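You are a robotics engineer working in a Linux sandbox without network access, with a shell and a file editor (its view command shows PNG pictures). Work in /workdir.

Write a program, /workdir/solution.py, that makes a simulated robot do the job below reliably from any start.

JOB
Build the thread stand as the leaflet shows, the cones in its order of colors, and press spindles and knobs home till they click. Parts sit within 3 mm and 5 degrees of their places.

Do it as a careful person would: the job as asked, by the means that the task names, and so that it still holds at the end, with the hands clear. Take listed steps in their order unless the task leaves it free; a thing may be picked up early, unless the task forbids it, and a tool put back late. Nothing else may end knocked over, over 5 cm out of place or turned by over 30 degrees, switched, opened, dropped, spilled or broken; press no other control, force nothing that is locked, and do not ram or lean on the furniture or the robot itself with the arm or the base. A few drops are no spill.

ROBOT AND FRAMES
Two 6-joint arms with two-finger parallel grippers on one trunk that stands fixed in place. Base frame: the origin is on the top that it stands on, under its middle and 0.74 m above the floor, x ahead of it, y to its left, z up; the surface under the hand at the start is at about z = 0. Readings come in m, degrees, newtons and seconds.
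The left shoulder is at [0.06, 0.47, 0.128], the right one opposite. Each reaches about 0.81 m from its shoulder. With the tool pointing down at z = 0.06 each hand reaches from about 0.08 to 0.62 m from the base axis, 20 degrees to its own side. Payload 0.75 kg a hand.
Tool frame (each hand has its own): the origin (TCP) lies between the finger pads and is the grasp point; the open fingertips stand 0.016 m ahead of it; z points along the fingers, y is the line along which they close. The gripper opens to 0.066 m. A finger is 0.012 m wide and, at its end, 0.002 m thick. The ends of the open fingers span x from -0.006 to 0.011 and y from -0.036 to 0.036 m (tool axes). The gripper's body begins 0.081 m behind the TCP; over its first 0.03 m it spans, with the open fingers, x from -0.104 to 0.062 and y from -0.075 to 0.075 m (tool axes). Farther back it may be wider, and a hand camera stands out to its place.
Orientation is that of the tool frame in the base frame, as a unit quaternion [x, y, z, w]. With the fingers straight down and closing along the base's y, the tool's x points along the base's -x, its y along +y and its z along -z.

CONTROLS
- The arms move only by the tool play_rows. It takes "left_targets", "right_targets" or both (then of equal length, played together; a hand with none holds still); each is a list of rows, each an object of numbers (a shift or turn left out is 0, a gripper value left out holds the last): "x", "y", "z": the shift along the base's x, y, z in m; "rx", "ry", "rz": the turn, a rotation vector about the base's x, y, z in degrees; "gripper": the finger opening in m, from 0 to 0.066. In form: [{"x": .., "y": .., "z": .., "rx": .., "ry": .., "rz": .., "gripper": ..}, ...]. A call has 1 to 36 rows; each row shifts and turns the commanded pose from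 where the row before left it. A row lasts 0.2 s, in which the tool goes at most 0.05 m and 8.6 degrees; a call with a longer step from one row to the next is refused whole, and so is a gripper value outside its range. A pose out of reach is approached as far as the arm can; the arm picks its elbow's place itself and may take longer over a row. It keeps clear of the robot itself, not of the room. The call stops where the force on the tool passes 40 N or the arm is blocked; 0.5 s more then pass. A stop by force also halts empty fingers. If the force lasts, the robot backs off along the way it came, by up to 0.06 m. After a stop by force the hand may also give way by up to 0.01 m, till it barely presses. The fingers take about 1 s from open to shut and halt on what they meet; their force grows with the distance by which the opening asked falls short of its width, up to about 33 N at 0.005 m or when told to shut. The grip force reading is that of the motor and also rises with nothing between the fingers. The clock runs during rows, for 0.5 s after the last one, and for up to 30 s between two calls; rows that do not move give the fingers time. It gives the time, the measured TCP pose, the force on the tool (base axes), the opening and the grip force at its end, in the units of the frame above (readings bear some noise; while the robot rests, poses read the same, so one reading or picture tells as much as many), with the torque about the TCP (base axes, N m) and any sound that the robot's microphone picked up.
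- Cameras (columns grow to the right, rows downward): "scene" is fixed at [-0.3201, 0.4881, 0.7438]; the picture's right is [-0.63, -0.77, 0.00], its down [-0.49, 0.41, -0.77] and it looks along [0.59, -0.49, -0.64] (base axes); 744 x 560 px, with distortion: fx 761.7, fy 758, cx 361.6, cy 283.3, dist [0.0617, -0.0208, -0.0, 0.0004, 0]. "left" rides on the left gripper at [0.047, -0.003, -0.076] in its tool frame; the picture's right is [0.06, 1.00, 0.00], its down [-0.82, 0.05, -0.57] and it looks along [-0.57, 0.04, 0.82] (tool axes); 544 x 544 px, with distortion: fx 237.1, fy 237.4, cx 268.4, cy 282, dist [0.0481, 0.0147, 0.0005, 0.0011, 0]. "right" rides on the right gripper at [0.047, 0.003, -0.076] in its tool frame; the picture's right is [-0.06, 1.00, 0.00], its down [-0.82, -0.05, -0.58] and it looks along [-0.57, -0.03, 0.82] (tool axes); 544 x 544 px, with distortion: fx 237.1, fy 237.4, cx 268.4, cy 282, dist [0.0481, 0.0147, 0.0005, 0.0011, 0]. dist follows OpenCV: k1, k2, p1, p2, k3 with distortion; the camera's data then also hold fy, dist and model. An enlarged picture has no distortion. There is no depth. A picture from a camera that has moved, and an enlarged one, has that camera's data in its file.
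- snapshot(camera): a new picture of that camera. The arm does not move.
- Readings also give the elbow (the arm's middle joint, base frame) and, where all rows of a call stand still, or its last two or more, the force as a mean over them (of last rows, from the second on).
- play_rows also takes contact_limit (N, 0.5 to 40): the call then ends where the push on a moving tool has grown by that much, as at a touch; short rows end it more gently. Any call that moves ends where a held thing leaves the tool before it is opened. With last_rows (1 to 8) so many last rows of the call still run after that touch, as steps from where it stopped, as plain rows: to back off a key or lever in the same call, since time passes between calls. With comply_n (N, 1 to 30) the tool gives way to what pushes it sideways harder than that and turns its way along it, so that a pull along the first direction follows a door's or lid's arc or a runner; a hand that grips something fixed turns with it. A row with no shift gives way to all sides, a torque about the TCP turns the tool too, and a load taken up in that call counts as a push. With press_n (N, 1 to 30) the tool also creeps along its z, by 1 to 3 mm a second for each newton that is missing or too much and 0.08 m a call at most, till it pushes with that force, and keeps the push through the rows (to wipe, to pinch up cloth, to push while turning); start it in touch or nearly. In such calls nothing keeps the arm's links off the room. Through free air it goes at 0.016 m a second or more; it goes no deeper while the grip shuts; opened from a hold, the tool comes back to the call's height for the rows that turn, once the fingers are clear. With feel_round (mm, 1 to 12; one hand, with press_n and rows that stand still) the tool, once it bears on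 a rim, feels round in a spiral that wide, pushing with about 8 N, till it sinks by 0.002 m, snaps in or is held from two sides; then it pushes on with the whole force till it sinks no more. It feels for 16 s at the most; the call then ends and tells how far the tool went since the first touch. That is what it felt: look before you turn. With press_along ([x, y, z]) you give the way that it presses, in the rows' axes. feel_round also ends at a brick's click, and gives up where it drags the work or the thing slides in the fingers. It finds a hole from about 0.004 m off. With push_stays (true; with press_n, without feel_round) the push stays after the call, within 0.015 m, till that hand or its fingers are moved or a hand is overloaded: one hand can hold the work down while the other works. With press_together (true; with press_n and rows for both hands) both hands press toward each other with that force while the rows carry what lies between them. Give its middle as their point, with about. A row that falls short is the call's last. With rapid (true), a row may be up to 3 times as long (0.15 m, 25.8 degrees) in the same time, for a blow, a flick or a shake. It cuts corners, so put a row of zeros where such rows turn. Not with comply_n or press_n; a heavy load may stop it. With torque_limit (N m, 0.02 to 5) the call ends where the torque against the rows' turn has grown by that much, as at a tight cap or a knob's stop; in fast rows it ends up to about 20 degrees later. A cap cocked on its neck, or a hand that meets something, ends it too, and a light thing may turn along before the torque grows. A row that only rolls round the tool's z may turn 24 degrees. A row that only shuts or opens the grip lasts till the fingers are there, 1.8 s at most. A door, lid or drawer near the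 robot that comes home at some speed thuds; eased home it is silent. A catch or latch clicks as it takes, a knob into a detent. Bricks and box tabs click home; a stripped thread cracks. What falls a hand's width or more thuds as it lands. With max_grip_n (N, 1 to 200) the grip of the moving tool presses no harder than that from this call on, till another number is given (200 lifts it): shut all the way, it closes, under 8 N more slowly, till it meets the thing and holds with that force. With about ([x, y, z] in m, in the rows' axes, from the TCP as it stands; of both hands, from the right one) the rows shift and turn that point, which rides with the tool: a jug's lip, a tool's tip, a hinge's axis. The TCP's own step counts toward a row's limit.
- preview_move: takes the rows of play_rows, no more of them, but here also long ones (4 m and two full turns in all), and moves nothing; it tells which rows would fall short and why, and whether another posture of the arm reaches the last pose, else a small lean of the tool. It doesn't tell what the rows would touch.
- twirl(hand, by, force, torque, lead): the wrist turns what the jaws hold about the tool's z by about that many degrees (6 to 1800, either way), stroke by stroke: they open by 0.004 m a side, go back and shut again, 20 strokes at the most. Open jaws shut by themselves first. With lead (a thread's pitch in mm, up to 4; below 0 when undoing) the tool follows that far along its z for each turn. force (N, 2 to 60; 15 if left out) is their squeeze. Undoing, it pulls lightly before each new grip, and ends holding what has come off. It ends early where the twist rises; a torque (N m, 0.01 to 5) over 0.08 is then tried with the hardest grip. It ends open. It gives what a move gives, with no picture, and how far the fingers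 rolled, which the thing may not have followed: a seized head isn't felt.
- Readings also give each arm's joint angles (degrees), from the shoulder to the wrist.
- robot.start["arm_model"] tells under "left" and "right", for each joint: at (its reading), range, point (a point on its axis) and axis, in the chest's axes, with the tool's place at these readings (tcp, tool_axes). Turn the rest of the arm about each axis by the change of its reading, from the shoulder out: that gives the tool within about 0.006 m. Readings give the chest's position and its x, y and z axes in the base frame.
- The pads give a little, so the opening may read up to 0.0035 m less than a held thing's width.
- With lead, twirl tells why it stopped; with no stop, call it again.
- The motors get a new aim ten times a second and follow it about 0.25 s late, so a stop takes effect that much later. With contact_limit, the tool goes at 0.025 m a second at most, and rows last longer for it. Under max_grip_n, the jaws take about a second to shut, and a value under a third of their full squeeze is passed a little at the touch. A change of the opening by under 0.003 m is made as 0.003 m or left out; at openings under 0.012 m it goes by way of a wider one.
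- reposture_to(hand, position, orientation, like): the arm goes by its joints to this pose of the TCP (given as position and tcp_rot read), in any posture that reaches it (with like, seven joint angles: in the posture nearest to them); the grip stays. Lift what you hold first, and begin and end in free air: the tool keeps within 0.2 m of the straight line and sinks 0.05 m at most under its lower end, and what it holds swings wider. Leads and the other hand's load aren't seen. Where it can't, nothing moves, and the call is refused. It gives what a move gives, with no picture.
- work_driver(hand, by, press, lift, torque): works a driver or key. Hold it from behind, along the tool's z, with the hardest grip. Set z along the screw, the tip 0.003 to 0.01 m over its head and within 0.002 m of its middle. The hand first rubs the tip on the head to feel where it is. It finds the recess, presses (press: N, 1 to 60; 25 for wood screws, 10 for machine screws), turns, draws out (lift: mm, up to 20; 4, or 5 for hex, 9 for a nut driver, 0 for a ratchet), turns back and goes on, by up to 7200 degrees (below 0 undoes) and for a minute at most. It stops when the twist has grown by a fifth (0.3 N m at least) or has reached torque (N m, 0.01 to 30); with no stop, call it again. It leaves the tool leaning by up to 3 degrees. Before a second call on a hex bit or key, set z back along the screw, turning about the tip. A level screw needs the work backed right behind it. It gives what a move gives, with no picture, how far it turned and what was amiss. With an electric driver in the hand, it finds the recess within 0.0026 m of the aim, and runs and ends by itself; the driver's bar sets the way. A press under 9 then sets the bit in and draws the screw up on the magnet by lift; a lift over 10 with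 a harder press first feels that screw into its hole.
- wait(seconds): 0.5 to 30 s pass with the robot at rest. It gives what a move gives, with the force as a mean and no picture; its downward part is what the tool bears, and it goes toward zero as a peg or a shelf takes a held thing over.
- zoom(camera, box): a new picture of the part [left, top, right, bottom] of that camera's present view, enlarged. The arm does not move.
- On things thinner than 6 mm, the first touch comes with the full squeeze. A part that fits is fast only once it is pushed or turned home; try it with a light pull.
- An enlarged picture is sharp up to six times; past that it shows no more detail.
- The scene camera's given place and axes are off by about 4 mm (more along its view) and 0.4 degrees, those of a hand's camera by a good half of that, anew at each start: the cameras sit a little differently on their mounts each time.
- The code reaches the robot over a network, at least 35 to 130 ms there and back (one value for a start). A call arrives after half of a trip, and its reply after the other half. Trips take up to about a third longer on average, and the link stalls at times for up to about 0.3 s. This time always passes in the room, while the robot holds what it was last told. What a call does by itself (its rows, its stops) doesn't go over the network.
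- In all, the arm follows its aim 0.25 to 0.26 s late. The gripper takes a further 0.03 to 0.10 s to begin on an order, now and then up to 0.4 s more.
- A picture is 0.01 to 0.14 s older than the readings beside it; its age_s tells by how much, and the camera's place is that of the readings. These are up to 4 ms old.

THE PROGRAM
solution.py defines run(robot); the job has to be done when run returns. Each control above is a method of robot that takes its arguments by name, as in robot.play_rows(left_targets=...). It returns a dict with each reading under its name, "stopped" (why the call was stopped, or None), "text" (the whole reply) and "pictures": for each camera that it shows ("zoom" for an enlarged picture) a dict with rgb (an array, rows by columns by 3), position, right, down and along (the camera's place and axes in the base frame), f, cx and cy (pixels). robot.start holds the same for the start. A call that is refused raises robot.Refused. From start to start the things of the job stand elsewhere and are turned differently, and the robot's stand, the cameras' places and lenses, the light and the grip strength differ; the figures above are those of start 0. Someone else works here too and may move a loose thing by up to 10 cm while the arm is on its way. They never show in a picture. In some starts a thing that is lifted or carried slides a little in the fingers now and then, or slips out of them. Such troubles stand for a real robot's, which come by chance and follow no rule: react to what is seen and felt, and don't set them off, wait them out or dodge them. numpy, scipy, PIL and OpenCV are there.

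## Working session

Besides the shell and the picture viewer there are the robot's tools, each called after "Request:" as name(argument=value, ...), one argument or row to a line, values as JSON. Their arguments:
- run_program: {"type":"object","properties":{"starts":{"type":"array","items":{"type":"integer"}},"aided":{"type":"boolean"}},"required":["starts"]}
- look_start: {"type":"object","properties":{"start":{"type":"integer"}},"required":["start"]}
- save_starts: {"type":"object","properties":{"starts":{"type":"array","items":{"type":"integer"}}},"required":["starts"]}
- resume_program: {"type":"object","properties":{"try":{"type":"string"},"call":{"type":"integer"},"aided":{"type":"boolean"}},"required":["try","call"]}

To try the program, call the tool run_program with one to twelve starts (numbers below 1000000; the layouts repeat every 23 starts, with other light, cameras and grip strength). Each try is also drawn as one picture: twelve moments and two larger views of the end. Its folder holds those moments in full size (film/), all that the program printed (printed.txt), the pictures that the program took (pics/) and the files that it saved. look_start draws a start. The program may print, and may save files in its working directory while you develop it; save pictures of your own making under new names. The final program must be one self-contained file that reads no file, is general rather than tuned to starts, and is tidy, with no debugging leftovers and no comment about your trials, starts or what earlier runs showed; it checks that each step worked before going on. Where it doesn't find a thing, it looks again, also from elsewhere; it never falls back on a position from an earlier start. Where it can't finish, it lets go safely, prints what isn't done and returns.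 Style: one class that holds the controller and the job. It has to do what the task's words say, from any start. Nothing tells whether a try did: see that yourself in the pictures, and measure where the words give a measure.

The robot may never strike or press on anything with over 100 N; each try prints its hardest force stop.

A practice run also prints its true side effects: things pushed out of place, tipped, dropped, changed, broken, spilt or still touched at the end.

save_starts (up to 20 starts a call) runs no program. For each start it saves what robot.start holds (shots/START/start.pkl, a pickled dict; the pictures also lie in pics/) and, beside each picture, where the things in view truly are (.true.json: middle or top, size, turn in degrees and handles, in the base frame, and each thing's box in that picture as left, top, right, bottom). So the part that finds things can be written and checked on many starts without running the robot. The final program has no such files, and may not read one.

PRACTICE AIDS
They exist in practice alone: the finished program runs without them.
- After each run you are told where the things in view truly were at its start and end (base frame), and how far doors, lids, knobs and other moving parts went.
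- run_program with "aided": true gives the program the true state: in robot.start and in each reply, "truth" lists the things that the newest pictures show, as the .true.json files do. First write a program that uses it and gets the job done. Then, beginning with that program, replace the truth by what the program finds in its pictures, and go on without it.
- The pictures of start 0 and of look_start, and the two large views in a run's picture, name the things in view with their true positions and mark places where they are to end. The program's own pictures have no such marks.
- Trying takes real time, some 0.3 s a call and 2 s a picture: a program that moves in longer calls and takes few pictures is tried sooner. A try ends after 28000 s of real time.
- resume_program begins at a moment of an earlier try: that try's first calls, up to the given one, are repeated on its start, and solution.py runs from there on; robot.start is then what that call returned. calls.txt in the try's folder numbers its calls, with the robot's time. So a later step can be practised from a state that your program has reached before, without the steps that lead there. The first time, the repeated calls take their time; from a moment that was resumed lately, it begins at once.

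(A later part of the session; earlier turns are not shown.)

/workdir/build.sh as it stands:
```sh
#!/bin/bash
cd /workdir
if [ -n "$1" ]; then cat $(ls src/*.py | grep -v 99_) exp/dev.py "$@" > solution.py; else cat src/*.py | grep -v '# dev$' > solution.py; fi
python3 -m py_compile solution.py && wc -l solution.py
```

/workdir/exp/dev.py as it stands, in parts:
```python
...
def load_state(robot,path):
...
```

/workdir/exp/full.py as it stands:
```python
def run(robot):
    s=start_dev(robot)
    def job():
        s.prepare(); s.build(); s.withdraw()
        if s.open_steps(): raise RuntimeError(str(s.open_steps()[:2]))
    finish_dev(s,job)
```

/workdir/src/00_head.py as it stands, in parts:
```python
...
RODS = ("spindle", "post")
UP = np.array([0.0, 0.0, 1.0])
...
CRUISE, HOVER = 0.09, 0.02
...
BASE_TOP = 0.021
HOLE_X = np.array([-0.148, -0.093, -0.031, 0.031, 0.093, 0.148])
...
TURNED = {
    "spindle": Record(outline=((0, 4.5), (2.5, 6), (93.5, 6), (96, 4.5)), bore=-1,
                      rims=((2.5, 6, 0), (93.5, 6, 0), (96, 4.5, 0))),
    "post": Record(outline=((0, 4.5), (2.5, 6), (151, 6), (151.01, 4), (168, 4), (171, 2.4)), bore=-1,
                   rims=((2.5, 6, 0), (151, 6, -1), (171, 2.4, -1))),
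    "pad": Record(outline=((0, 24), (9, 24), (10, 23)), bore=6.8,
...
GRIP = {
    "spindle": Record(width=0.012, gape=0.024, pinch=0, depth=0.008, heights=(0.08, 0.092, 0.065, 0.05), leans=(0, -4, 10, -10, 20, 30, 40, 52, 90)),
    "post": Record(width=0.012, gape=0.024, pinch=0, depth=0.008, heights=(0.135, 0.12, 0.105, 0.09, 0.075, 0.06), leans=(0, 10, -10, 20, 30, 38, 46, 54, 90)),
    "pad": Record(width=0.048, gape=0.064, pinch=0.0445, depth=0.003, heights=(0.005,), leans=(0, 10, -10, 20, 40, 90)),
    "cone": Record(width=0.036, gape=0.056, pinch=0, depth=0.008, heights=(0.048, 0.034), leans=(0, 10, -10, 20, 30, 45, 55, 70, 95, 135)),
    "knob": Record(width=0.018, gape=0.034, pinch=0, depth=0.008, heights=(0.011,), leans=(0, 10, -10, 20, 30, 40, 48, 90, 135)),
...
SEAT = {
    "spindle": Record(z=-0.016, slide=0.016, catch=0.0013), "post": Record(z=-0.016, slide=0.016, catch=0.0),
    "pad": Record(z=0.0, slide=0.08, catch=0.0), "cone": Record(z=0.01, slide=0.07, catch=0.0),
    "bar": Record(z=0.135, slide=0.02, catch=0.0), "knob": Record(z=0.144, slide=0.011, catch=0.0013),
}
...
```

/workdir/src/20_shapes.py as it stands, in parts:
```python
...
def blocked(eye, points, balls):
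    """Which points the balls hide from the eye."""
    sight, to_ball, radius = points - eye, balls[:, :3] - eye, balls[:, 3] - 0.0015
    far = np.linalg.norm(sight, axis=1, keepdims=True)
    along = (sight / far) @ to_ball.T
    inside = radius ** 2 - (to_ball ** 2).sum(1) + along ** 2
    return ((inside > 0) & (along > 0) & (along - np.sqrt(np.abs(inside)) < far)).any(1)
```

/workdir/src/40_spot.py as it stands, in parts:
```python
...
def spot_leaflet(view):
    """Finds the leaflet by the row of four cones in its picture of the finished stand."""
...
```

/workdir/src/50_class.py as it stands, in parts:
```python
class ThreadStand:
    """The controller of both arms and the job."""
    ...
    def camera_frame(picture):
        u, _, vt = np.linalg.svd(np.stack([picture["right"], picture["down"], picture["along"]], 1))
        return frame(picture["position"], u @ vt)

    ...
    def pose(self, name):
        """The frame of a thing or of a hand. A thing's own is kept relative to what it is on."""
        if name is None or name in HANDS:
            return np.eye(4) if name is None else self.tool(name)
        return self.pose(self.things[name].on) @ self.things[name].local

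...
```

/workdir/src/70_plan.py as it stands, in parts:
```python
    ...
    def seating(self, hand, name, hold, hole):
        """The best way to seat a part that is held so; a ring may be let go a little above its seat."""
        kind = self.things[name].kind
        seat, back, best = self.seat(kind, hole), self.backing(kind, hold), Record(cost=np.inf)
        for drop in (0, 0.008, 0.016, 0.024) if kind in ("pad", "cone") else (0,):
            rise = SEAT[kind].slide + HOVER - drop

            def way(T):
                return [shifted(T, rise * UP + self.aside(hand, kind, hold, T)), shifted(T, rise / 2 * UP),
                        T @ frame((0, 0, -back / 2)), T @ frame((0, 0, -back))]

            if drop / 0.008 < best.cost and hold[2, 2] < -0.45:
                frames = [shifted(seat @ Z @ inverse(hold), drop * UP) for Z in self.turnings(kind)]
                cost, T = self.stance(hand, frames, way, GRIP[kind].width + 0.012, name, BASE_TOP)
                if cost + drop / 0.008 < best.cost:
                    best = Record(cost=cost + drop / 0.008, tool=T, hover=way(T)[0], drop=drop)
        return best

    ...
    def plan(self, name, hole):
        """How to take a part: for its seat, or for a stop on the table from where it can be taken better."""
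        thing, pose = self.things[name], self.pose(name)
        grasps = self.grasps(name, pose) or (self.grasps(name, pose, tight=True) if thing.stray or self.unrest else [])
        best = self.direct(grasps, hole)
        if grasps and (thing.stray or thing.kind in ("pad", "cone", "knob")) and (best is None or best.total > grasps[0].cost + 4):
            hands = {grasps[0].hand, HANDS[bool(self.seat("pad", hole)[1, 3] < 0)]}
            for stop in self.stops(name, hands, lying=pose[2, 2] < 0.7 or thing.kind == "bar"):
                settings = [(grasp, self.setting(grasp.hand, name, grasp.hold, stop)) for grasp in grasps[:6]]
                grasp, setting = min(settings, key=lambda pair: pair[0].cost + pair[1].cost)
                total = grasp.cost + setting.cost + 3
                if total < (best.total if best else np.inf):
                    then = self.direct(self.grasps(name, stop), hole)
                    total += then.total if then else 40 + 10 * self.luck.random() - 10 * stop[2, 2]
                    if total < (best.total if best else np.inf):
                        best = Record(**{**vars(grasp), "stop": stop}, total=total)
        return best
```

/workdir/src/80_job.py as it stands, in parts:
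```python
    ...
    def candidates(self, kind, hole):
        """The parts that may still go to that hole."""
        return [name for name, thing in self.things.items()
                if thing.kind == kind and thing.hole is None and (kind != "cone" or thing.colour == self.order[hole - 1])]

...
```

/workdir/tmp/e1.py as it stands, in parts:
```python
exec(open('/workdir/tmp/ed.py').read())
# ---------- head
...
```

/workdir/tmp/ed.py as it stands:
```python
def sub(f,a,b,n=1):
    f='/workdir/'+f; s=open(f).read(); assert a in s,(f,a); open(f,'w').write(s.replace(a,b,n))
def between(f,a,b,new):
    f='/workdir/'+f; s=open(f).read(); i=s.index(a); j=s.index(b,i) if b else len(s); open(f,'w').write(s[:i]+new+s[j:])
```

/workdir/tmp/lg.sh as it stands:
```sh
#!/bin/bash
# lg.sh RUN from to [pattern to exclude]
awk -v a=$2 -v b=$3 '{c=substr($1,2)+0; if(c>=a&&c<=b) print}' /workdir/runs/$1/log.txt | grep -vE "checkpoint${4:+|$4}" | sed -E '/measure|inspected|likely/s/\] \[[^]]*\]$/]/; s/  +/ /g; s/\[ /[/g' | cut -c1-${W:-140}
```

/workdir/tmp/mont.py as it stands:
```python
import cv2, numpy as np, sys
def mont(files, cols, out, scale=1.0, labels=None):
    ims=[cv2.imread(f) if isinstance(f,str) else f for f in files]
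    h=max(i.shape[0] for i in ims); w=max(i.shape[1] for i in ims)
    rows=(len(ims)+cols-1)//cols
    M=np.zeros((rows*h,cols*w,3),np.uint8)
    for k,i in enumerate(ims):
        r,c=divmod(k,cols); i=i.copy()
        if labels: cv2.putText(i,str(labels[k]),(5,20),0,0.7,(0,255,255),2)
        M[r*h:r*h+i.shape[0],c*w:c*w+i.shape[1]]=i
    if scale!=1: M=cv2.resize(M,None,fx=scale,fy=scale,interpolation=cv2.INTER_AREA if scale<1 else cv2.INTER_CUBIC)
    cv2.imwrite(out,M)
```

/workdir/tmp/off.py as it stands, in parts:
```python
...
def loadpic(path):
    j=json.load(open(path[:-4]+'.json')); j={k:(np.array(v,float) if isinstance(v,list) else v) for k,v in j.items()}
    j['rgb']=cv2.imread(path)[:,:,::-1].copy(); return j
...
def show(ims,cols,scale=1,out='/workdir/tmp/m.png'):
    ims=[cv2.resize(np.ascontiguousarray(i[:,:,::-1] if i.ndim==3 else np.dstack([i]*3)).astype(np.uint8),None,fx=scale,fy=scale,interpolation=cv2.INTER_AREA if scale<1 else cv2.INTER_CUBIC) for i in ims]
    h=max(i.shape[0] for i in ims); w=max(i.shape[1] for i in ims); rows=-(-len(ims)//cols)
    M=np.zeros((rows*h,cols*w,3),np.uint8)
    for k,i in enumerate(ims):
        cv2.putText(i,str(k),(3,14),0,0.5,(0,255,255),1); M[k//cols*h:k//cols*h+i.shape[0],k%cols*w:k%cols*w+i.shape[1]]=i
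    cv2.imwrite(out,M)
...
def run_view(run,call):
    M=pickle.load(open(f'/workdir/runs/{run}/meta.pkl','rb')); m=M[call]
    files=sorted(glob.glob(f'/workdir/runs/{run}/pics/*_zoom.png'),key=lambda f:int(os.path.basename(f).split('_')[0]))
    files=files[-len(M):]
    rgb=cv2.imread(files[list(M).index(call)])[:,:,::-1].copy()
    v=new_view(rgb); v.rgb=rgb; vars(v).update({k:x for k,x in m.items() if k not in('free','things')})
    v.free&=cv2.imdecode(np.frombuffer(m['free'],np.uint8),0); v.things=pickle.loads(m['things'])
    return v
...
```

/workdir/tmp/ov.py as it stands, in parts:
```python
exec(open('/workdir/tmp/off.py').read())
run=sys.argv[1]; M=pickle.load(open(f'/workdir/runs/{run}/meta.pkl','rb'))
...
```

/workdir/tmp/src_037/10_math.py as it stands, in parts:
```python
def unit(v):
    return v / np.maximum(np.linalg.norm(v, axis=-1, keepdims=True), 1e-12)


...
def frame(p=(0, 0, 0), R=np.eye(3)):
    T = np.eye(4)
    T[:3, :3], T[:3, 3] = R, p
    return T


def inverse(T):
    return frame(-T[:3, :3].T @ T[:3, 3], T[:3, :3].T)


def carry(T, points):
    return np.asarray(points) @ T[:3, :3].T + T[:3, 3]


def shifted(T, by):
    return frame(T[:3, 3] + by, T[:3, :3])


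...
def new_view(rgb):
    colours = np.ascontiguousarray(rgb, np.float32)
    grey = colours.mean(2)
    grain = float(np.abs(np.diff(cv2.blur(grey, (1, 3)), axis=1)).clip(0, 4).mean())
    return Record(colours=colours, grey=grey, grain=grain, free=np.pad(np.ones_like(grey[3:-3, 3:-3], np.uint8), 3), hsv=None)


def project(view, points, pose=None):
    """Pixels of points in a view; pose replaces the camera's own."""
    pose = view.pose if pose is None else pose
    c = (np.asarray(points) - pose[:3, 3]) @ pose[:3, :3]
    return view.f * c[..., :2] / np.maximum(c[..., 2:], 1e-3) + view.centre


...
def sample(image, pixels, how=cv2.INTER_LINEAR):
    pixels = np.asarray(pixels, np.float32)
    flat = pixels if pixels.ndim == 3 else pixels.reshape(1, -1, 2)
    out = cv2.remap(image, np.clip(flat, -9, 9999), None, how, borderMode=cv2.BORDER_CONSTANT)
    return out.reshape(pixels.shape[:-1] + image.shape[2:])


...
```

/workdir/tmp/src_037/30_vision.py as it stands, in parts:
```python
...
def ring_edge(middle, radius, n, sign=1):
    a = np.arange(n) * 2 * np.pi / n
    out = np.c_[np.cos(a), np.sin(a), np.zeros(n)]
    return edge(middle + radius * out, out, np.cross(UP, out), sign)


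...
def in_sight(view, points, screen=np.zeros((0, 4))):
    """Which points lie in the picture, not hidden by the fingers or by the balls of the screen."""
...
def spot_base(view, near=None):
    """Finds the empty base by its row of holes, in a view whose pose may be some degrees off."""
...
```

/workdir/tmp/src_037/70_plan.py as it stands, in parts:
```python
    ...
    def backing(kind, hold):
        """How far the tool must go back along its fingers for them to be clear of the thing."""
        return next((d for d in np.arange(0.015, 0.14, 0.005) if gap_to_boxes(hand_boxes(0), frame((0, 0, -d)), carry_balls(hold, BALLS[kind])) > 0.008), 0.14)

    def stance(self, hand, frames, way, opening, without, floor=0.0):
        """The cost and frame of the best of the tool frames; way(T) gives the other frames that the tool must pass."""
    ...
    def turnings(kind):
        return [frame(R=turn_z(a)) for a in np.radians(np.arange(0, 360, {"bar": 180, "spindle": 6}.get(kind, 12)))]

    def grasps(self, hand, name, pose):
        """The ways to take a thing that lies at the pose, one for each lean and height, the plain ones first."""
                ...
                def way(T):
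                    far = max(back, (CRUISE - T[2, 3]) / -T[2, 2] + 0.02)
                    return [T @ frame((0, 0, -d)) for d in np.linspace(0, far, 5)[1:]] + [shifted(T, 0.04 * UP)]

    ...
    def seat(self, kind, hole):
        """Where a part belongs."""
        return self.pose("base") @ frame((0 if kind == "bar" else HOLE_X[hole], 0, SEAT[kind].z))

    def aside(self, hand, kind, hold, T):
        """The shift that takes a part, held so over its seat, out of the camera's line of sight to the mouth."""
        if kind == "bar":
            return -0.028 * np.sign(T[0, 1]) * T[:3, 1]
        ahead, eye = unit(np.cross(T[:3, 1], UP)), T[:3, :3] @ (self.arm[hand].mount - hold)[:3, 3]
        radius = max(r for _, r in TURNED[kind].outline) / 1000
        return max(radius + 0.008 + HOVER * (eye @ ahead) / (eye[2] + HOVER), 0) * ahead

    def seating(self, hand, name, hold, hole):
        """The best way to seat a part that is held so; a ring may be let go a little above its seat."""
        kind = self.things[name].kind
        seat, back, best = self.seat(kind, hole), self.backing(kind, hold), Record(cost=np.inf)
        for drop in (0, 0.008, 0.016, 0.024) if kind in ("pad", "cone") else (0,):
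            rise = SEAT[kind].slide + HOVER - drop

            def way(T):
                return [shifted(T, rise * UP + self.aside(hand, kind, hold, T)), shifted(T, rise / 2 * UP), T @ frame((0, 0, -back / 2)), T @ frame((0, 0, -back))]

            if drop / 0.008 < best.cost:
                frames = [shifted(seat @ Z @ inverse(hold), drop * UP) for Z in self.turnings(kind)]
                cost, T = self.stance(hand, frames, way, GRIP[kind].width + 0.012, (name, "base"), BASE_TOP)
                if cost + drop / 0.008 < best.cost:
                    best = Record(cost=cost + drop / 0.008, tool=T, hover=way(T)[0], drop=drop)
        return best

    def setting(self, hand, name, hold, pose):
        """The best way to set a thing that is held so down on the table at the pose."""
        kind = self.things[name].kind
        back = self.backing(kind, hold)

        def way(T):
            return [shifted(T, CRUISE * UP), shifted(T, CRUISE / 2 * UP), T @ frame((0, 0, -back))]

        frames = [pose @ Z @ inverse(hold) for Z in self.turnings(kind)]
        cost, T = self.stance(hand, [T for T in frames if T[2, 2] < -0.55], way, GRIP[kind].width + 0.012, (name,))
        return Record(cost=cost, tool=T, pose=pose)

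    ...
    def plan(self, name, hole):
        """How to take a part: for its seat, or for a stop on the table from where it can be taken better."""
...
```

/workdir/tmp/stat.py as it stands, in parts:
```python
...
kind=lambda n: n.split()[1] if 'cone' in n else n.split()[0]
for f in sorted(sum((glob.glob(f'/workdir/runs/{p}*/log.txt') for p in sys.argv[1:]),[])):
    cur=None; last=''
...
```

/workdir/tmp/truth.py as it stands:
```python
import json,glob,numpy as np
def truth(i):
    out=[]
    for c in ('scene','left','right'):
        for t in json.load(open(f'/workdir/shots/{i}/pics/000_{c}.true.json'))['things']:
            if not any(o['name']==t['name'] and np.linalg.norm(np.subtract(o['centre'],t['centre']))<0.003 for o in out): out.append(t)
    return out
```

View /workdir/runs/044_start39/film.png

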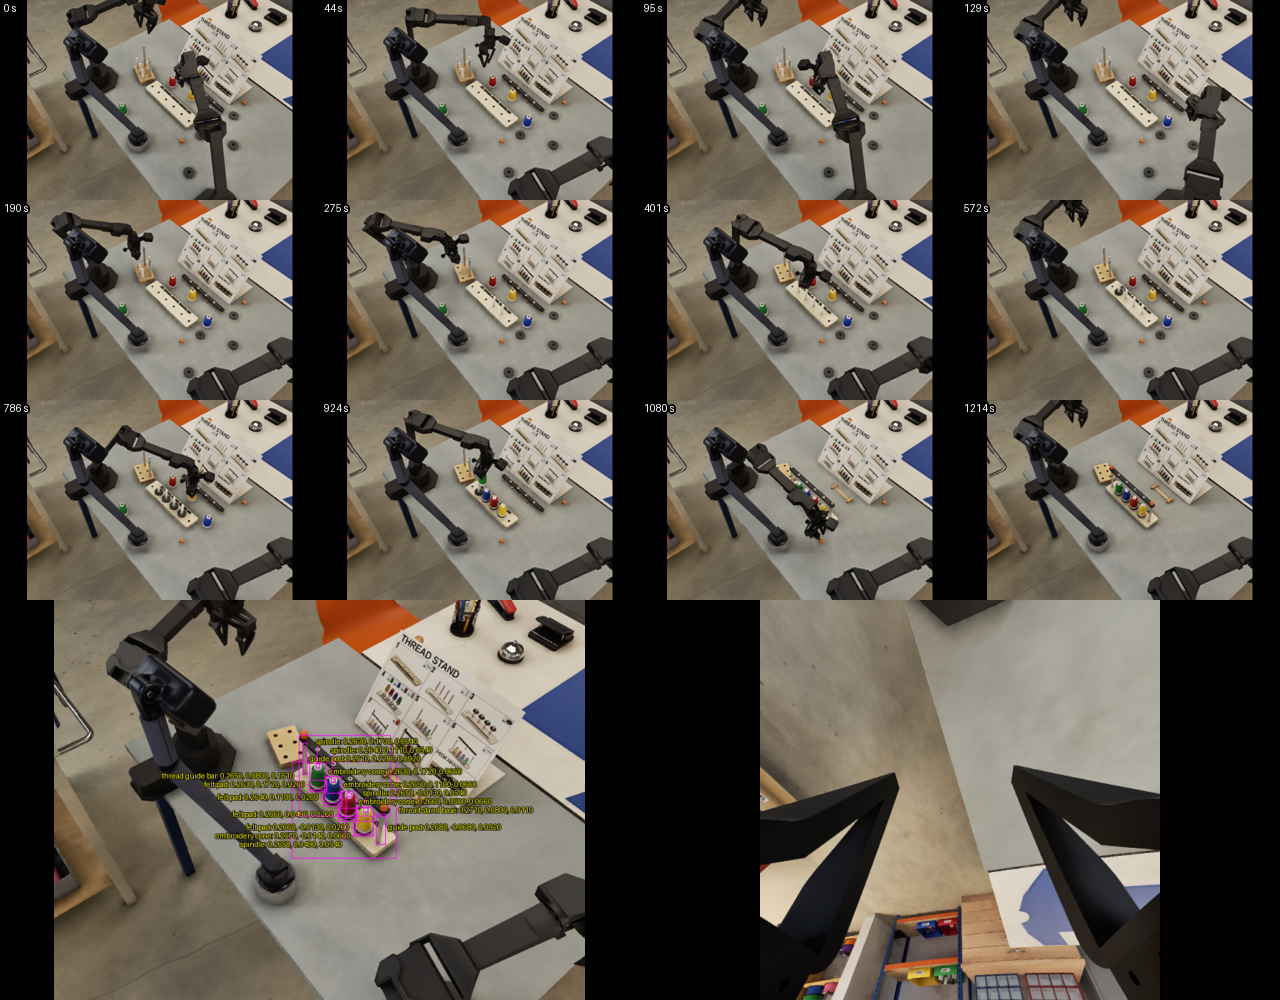

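```bash
cd /workdir && cat > tmp/chk.py <<'E'
# chk.py RUNPREFIX : leaflet (rectified from a hand picture), number strip and the finished stand for each try
exec(open('/workdir/tmp/off.py').read())
rows=[]
runs=sorted(sum((glob.glob(f'/workdir/runs/{p}*') for p in sys.argv[1:]),[]),key=lambda r:(r.split('/')[-1][:3],int(r.split('start')[-1])))
def view_of(f):
    p=loadpic(f); v=new_view(p['rgb']); v.rgb=p['rgb']; v.f,v.centre,v.pose=p['f'],np.array([p['cx'],p['cy']]),ThreadStand.camera_frame(p); return v
def rect(v,T,x,y,s):
    X,Y=np.meshgrid(np.arange(x[0],x[1],s),np.arange(y[1],y[0],-s))
    return sample(v.colours,project(v,carry(T,np.stack([X,Y,0*X],-1))),cv2.INTER_CUBIC).clip(0,255).astype(np.uint8)
for r in runs:
    files=sorted(glob.glob(r+'/pics/*_zoom.png'),key=lambda f:int(os.path.basename(f).split('_')[0]))
    leaf=base=None
    for f in files[:45]:
        v=view_of(f)
        if v.rgb.shape[0]!=v.rgb.shape[1]: continue
        if base is None:
            b=spot_base(v)
            if b and v.f>330: base=(v,b.pose)
        if v.f<260:
            l=spot_leaflet(v)
            if l:
                sc=in_sight(v,carry(l.pose,[(x,y,0) for x in np.linspace(-.2,.1,7) for y in (0.02,.1,.18)])).mean()-np.linalg.norm(v.pose[:3,3]-carry(l.pose,(-0.05,.1,0)))
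                if leaf is None or sc>leaf[0]: leaf=(sc,v,l)
    a=rect(leaf[1],leaf[2].pose,(-.21,.07),(0.0,.19),0.19/250)[:250]
    b=rect(base[0],base[1],(-.17,.17),(-.05,.04),0.34/368)[:,:368]
    end=cv2.imread(sorted(glob.glob(r+'/film/*.png'))[-1])[:,:,::-1]
    h,w=end.shape[:2]; c=cv2.resize(end[int(.25*h):int(.72*h),int(.33*w):int(.72*w)],(280,250),interpolation=cv2.INTER_CUBIC)
    first=cv2.imread(sorted(glob.glob(r+'/film/*.png'))[0])[:,:,::-1]
    im=np.zeros((250+100,368+280,3),np.uint8); im[:250,:368]=a[:250,:368]; im[250:250+b.shape[0],:b.shape[1]]=b[:100]; im[:250,368:]=c
    flipped=base[1][1,0]>0
    cv2.putText(im,r.split('/')[-1]+(' "1" on right' if flipped else ' "1" on left'),(375,280),0,0.55,(255,255,255),1)
    cv2.putText(im,' '.join(leaf[2].order),(375,310),0,0.55,(255,255,255),1)
    rows.append(im)
show(rows,2)
E
python3 tmp/chk.py 044
```

```text
(no output)
```

View /workdir/tmp/m.png

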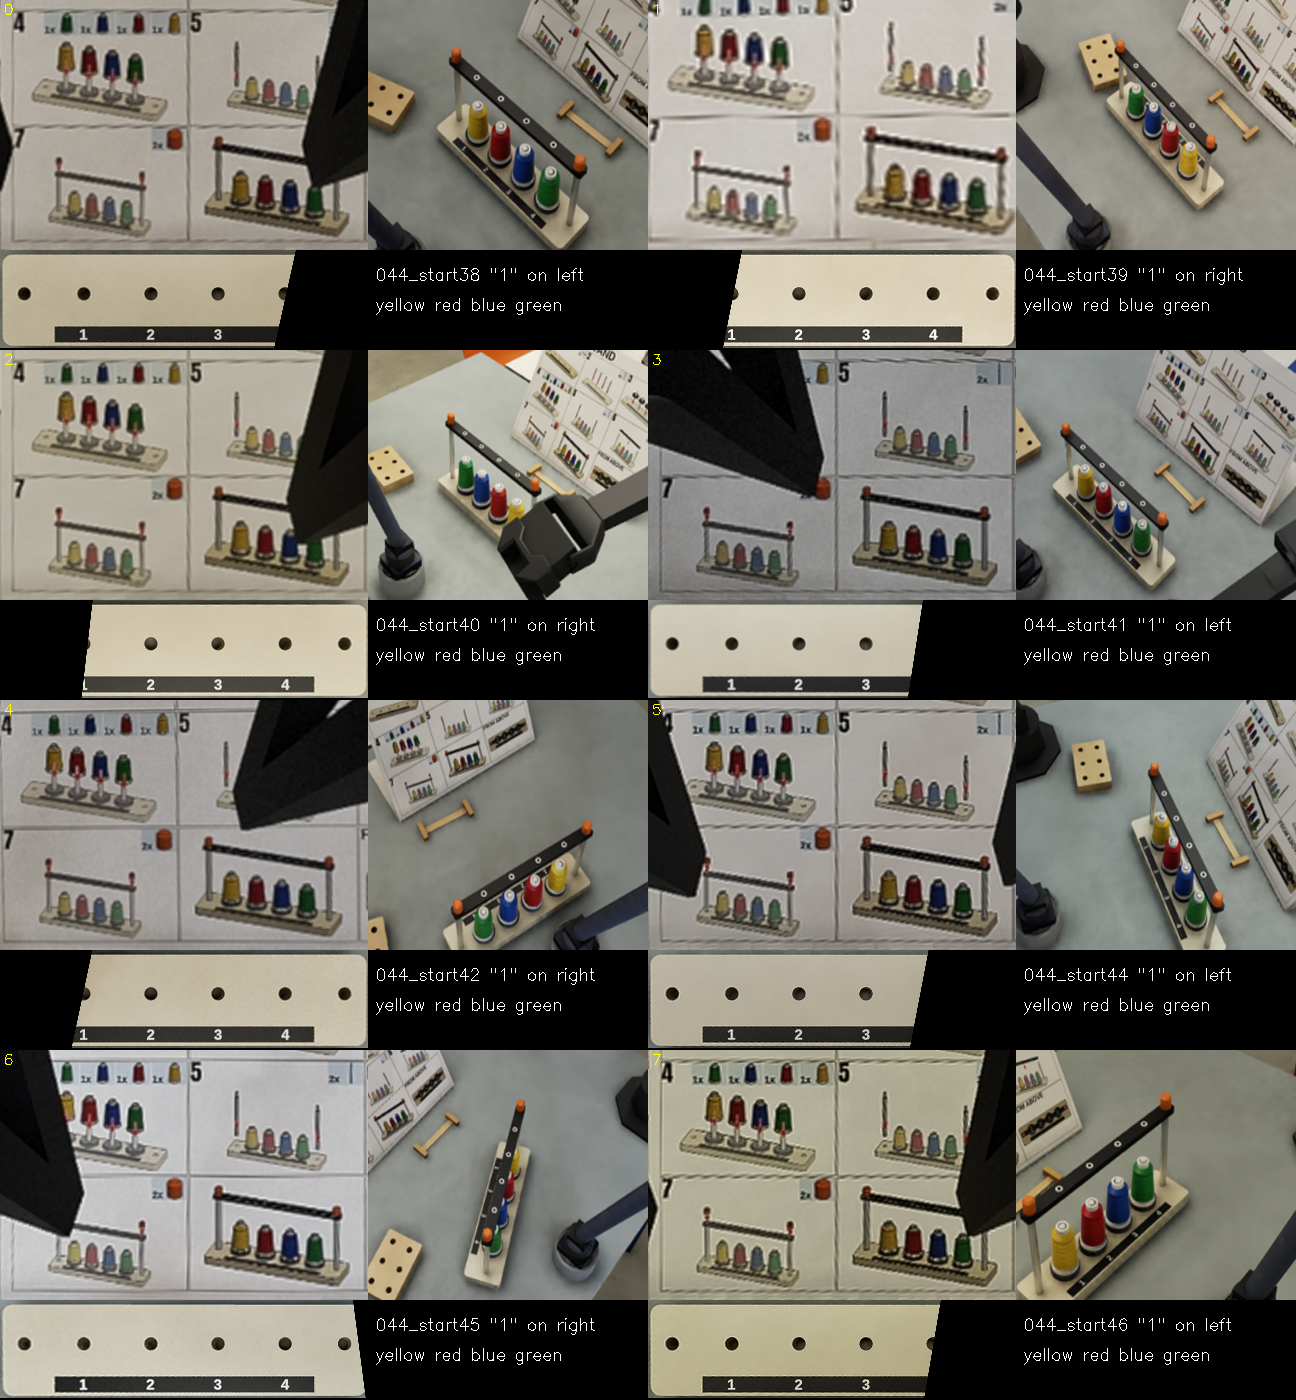

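```bash
cd /workdir && python3 - <<'E'
exec(open('tmp/ed.py').read())
sub('src/70_plan.py','''            if drop / 0.008 < best.cost and hold[2, 2] < -0.45:
                frames = [shifted(seat @ Z @ inverse(hold), drop * UP) for Z in self.turnings(kind)]
''','''            if drop / 0.008 < best.cost and hold[2, 2] < -0.45:
                frames = [shifted(seat @ Z @ inverse(hold), drop * UP) for Z in self.turnings(kind)]
                frames = [T for T in frames if kind not in RODS or not blocked((way(T)[0] @ self.arm[hand].mount)[:3, 3], mouth, screen).any()]
''')
sub('src/70_plan.py','''        seat, back, best = self.seat(kind, hole), self.backing(kind, hold), Record(cost=np.inf)
''','''        seat, back, best = self.seat(kind, hole), self.backing(kind, hold), Record(cost=np.inf)
        mouth, screen = carry(self.pose("base"), ring_edge((HOLE_X[hole], 0, 0), 0.008, 6)[:, :3]), self.screen(name, "base")
''')
sub('src/70_plan.py','''"""The best way to seat a part that is held so; a ring may be let go a little above its seat."""''','''"""The best way to seat a part that is held so; a rod needs its hole in sight, a ring may be let go a little above its seat."""''')
E
cat > tmp/t_post.py <<'E'
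exec(open('/workdir/tmp/off.py').read())
import time
for run in sorted(glob.glob('/workdir/runs/04[34]*')):
    log=open(run+'/log.txt').read()
    for m in re.finditer(r"\[(\d+) \d+s\] checkpoint \('fit', 'post', (\d)\)\n\[\d+ \d+s\] pick (.*?) gape",log):
        s=load_state(None,f'{run}/state_{m[1]}.pkl'); hole=int(m[2]); t=time.time()
        g=min(filter(None,(s.plan(n,hole) for n in s.candidates('post',hole) if not s.things[n].lost)),key=lambda g:g.total,default=None)
        print(run[-11:],m[1],hole,m[3][:40],'->',None if g is None else (g.name,g.hand,round(np.degrees(np.arccos(-g.hold[2,2]))),round(g.total,1),g.stop is not None),round(time.time()-t,1))
E
python3 tmp/t_post.py
```

```text
043_start30 490 5 post 1 left lean 38 cost 3.9  -> ('post 1', 'left', 38, np.float64(3.9), False) 1.0
043_start30 556 0 post 2 left lean 0 cost 0.0  -> ('post 2', 'left', 0, np.float64(0.0), False) 0.5
043_start31 494 5 post 1 left lean 30 cost 2.0  -> ('post 1', 'left', 30, np.float64(2.0), False) 1.0
043_start31 540 0 post 2 left lean 0 cost 0.0  -> ('post 2', 'left', 0, np.float64(0.0), False) 0.5
043_start32 511 5 post 1 left lean 30 cost 1.4  -> ('post 1', 'left', 30, np.float64(1.4), False) 0.8
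043_start32 537 0 post 2 left lean 0 cost 0.0  -> ('post 2', 'left', 0, np.float64(0.0), False) 0.6
043_start33 515 5 post 2 left lean 38 cost 4.2  -> ('post 2', 'left', 38, np.float64(4.2), False) 1.0
043_start33 571 0 post 1 left lean 0 cost 0.0  -> ('post 1', 'left', 0, np.float64(0.0), False) 0.3
043_start34 514 5 post 1 left lean 38 cost 4.1  -> ('post 1', 'left', 38, np.float64(4.1), False) 0.8
043_start34 548 0 post 2 left lean 0 cost 0.0  -> ('post 2', 'left', 0, np.float64(0.0), False) 0.4
043_start35 519 5 post 2 left lean 38 cost 3.8  -> ('post 2', 'left', 38, np.float64(3.8), False) 0.8
043_start35 543 0 post 1 left lean 0 cost 0.0  -> ('post 1', 'left', 0, np.float64(0.0), False) 0.4
043_start36 486 5 post 1 left lean 30 cost 2.7  -> ('post 1', 'left', 30, np.float64(2.7), False) 0.7
043_start36 513 0 post 2 left lean 0 cost 0.0  -> ('post 2', 'left', 0, np.float64(0.0), False) 0.3
043_start37 501 5 post 2 left lean 20 cost 0.6  -> ('post 2', 'left', 20, np.float64(0.6), False) 0.8
043_start37 532 0 post 1 left lean 0 cost 0.0  -> ('post 1', 'left', 0, np.float64(0.0), False) 0.4
044_start38 517 5 post 1 left lean 38 cost 4.1  -> ('post 1', 'left', 38, np.float64(4.1), False) 0.9
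044_start38 548 0 post 2 left lean 0 cost 0.0  -> ('post 2', 'left', 0, np.float64(0.0), False) 0.3
044_start39 559 0 post 1 left lean 20 cost 0.8  -> ('post 1', 'left', 20, np.float64(0.8), False) 0.9
044_start39 586 5 post 2 left lean 0 cost 0.0  -> ('post 2', 'left', 0, np.float64(0.0), False) 0.4
044_start40 598 0 post 1 left lean 30 cost 2.6  -> ('post 1', 'left', 30, np.float64(2.6), False) 0.8
044_start40 662 5 post 2 left lean 0 cost 0.0  -> ('post 2', 'left', 0, np.float64(0.0), False) 0.3
044_start41 488 5 post 1 left lean 38 cost 7.4  -> ('post 1', 'left', 38, np.float64(7.4), False) 1.0
044_start41 530 5 post 1 right lean 20 cost 1.2  -> ('post 1', 'right', 20, np.float64(1.2), False) 0.8
044_start41 556 0 post 2 left lean 0 cost 0.0  -> ('post 2', 'left', 0, np.float64(0.0), False) 0.3
044_start42 534 0 post 2 left lean 20 cost 0.7  -> ('post 2', 'left', 20, np.float64(0.7), False) 0.9
044_start42 561 5 post 1 left lean 0 cost 0.0  -> ('post 1', 'left', 0, np.float64(0.0), False) 0.3
044_start44 528 5 post 2 left lean 46 cost 9.6  -> None 0.9
044_start44 577 5 post 2 left lean 90 cost 20.6 stop [97.2 -> ('post 2', 'left', 90, np.float64(20.1), True) 1.7
044_start44 599 5 post 2 right lean 54 cost 8.2  -> ('post 2', 'right', 54, np.float64(7.9), False) 0.5
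044_start44 627 0 post 1 left lean 0 cost 0.0  -> ('post 1', 'left', 0, np.float64(0.0), False) 0.4
044_start45 485 0 post 2 left lean 30 cost 1.4  -> ('post 2', 'left', 30, np.float64(1.4), False) 0.8
044_start45 514 5 post 1 left lean 0 cost 0.0  -> ('post 1', 'left', 0, np.float64(0.0), False) 0.3
044_start46 481 5 post 2 left lean 38 cost 3.8  -> ('post 2', 'left', 38, np.float64(3.8), False) 0.9
044_start46 506 0 post 1 left lean 0 cost 0.0  -> ('post 1', 'left', 0, np.float64(0.0), False) 0.4
```

```bash
cd /workdir && python3 - <<'E'
exec(open('tmp/ed.py').read())
between('src/70_plan.py','    def aside(self','    def setting(self','''    def aside(self, hand, kind, hold, T):
        """The shift that takes a part, held so over its seat, out of the camera's line of sight to the mouth."""
        if kind == "bar":
            return -0.028 * np.sign(T[0, 1]) * T[:3, 1]
        ahead, eye = unit(np.cross(T[:3, 1], UP)), T[:3, :3] @ (self.arm[hand].mount - hold)[:3, 3]
        radius = max(r for _, r in TURNED[kind].outline) / 1000
        return max(radius + 0.008 + HOVER * (eye @ ahead) / (eye[2] + HOVER), 0) * ahead

    def seating(self, hand, name, hold, hole):
        """The best way to seat a part that is held so; a ring may be let go a little above its seat."""
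        kind = self.things[name].kind
        seat, back, best = self.seat(kind, hole), self.backing(kind, hold), Record(cost=np.inf)
        mouth, screen = carry(self.pose("base"), ring_edge((HOLE_X[hole], 0, 0), 0.008, 6)[:, :3]), self.screen(name, "base")
        for drop, sidestep in ((0, 0), (0, 0.04), (0, -0.04)) if kind in RODS else product((0, 0.008, 0.016, 0.024) if kind in ("pad", "cone") else [0], [0]):
            rise, extra = SEAT[kind].slide + HOVER - drop, drop / 0.008 + abs(sidestep) / 0.04

            def way(T):
                return [shifted(T, rise * UP + self.aside(hand, kind, hold, T) + sidestep * T[:3, 1]), shifted(T, rise / 2 * UP),
                        T @ frame((0, 0, -back / 2)), T @ frame((0, 0, -back))]

            if extra < best.cost and hold[2, 2] < -0.45:
                frames = [shifted(seat @ Z @ inverse(hold), drop * UP) for Z in self.turnings(kind)]
                frames = [T for T in frames if kind not in RODS or not blocked((way(T)[0] @ self.arm[hand].mount)[:3, 3], mouth, screen).any()]
                cost, T = self.stance(hand, frames, way, GRIP[kind].width + 0.012, name, BASE_TOP)
                if cost + extra < best.cost:
                    best = Record(cost=cost + extra, tool=T, hover=way(T)[0], drop=drop)
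        return best

''')
sub('src/70_plan.py','''        for drop, sidestep in ((0, 0), (0, 0.04), (0, -0.04)) if kind in RODS else product((0, 0.008, 0.016, 0.024) if kind in ("pad", "cone") else [0], [0]):
''','''        for drop, sidestep in product((0, 0.008, 0.016, 0.024) if kind in ("pad", "cone") else [0], (0, 0.04, -0.04) if kind in RODS else [0]):
''')
sub('src/70_plan.py','''"""The best way to seat a part that is held so; a ring may be let go a little above its seat."""''','''"""The best way to seat a part that is held so; a ring may be let go a little early, a rod may hover aside to show its hole."""''')
sub('src/70_plan.py','''        if grasps and (thing.stray or thing.kind in ("pad", "cone", "knob")) and (best is None or best.total > grasps[0].cost + 4):
''','''        if grasps and (best is None or (best.total > grasps[0].cost + 4 and (thing.stray or thing.kind in ("pad", "cone", "knob")))):
''')
sub('src/70_plan.py','''lying=pose[2, 2] < 0.7 or thing.kind == "bar"):''','''lying=pose[2, 2] < 0.7 or thing.kind in (*RODS, "bar")):''')
E
python3 tmp/t_post.py | grep -E 'start44|start41'
```

```text
044_start41 488 5 post 1 left lean 38 cost 7.4  -> ('post 1', 'left', 38, np.float64(7.2), False) 1.3
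044_start41 530 5 post 1 right lean 20 cost 1.2  -> ('post 1', 'right', 20, np.float64(1.1), False) 1.0
044_start41 556 0 post 2 left lean 0 cost 0.0  -> ('post 2', 'left', 0, np.float64(0.0), False) 0.3
044_start44 528 5 post 2 left lean 46 cost 9.6  -> ('post 2', 'left', 38, np.float64(6.9), False) 1.2
044_start44 577 5 post 2 left lean 90 cost 20.6 stop [97.2 -> ('post 1', 'left', 38, np.float64(8.4), False) 2.0
044_start44 599 5 post 2 right lean 54 cost 8.2  -> ('post 1', 'left', 38, np.float64(8.0), False) 0.8
044_start44 627 0 post 1 left lean 0 cost 0.0  -> ('post 1', 'left', 0, np.float64(0.0), False) 0.2
```

```bash
cd /workdir && W=170 tmp/lg.sh 044_start41 488 556 'likely' | head -60; grep -c TROUBLE runs/044*/log.txt; grep -h TROUBLE runs/04[34]*/log.txt | sed 's/.*TROUBLE//; s/ [0-9] / /' | sort | uniq -c | sort -rn
```

```text
[488 800s] measure yellow cone 0.86 179 [0.84 -0.01 0.01] [-0.06 0.1 ]
[488 800s] pick post 1 left lean 38 cost 7.4 gape 0.024 [0. 0. 40.]
[490 807s] measure post 1 0.62 88 [1.93 -1.3 0.19] [-0.17 -0.08]
[493 811s] at grasp [0.66 -0.17 1.17]
[494 812s] width 10.5 32.8
[496 815s] hold post 1 0.68 94 moved [-0.63 0.28 -0.95] [-0.26 0.09 0.2 ] w 10.5
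[496 815s] mate post 1 5 cost 2.7 0
[500 826s] hold post 1 0.69 94 moved [0.21 0.08 2.12] [1.09 -0.08 -0.84] w 10.5
[501 826s] measure base 0.75 62 [1.99 -0.27 -0.1 ] [0.01 -0.02]
[519 849s] try [-0.6 3.6 -1.9] [1. -0.8 3.4] [0.9 -1.2 -0.5] [0.9 -3.1 -1.8] [1.2 -3. -1.8]
[520 851s] TROUBLE the post 1 did not go in
[522 852s] hold post 1 0.74 102 moved [-1.43 0.04 1.1 ] [1.3 -0.01 -0.95] w 10.5
[522 852s] set down post 1 [100. 120. 0.] [0. 0. 1.]
[525 861s] hold post 1 0.74 101 moved [0.08 0.15 0. ] [0.01 -0.08 -0.01] w 10.5
[527 866s] down at [100.09 120.42 -0.63]
[530 869s] measure post 1 0.64 118 [-1.24 0.85 -1.39] [0.12 -0.28]
[530 869s] pick post 1 right lean 20 cost 1.2 gape 0.024 [0. 0. 40.]
[533 883s] measure post 1 0.83 152 [1.8 0.23 1.73] [0.03 -0.17]
[538 890s] at grasp [-0.05 -0.29 -2.29]
[539 891s] width 10.9 33.1
[541 894s] hold post 1 0.83 126 moved [0.16 0.2 0.02] [0.08 -0.23 -0.03] w 10.9
[541 894s] mate post 1 5 cost 0.0 0
[544 901s] hold post 1 0.82 125 moved [0.02 -0.05 0.02] [-0.02 0.02 0.01] w 10.9
[545 901s] measure base 0.96 263 [-1.51 -0.12 -0.01] [-0.04 0.02]
[552 910s] try [-0.2 0.6 1.6] [-0.8 -0.8 -1.9] [-0.8 -0.9 -5.4]
[553 912s] lowered [-0.44 0.13 1.18] F[2.3 6. 3.5] w10.9 stop=None
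[556 916s] measure post 1 0.84 134 [-0.23 0.27 1.54] [-0.21 -0.23]
[556 916s] pick post 2 left lean 0 cost 0.0 gape 0.024 [0. 0. 40.]
runs/044_start38/log.txt:1
runs/044_start39/log.txt:0
runs/044_start40/log.txt:6
runs/044_start41/log.txt:3
runs/044_start42/log.txt:1
runs/044_start44/log.txt:8
runs/044_start45/log.txt:1
runs/044_start46/log.txt:0
     14  no bar can be taken
     11  the spindle did not go in
     10  the base is not where it was
      9  the post did not go in
      3  the pad did not go in
      2  the green cone did not go in
      2  the bar is not seen at its seat
      2  the bar did not go in
      1  the yellow cone did not go in
      1  the left hand did not get there (stopped in row (left hand): the held thing left the tool; the commanded pose is now the measured one)
      1  the blue cone is not seen at its seat
      1  the blue cone did not go in
      1  the bar is not seen in the fingers
      1  the bar is not on both posts
```

```bash
cd /workdir && ./build.sh exp/full.py
```

```text
2023 solution.py
```

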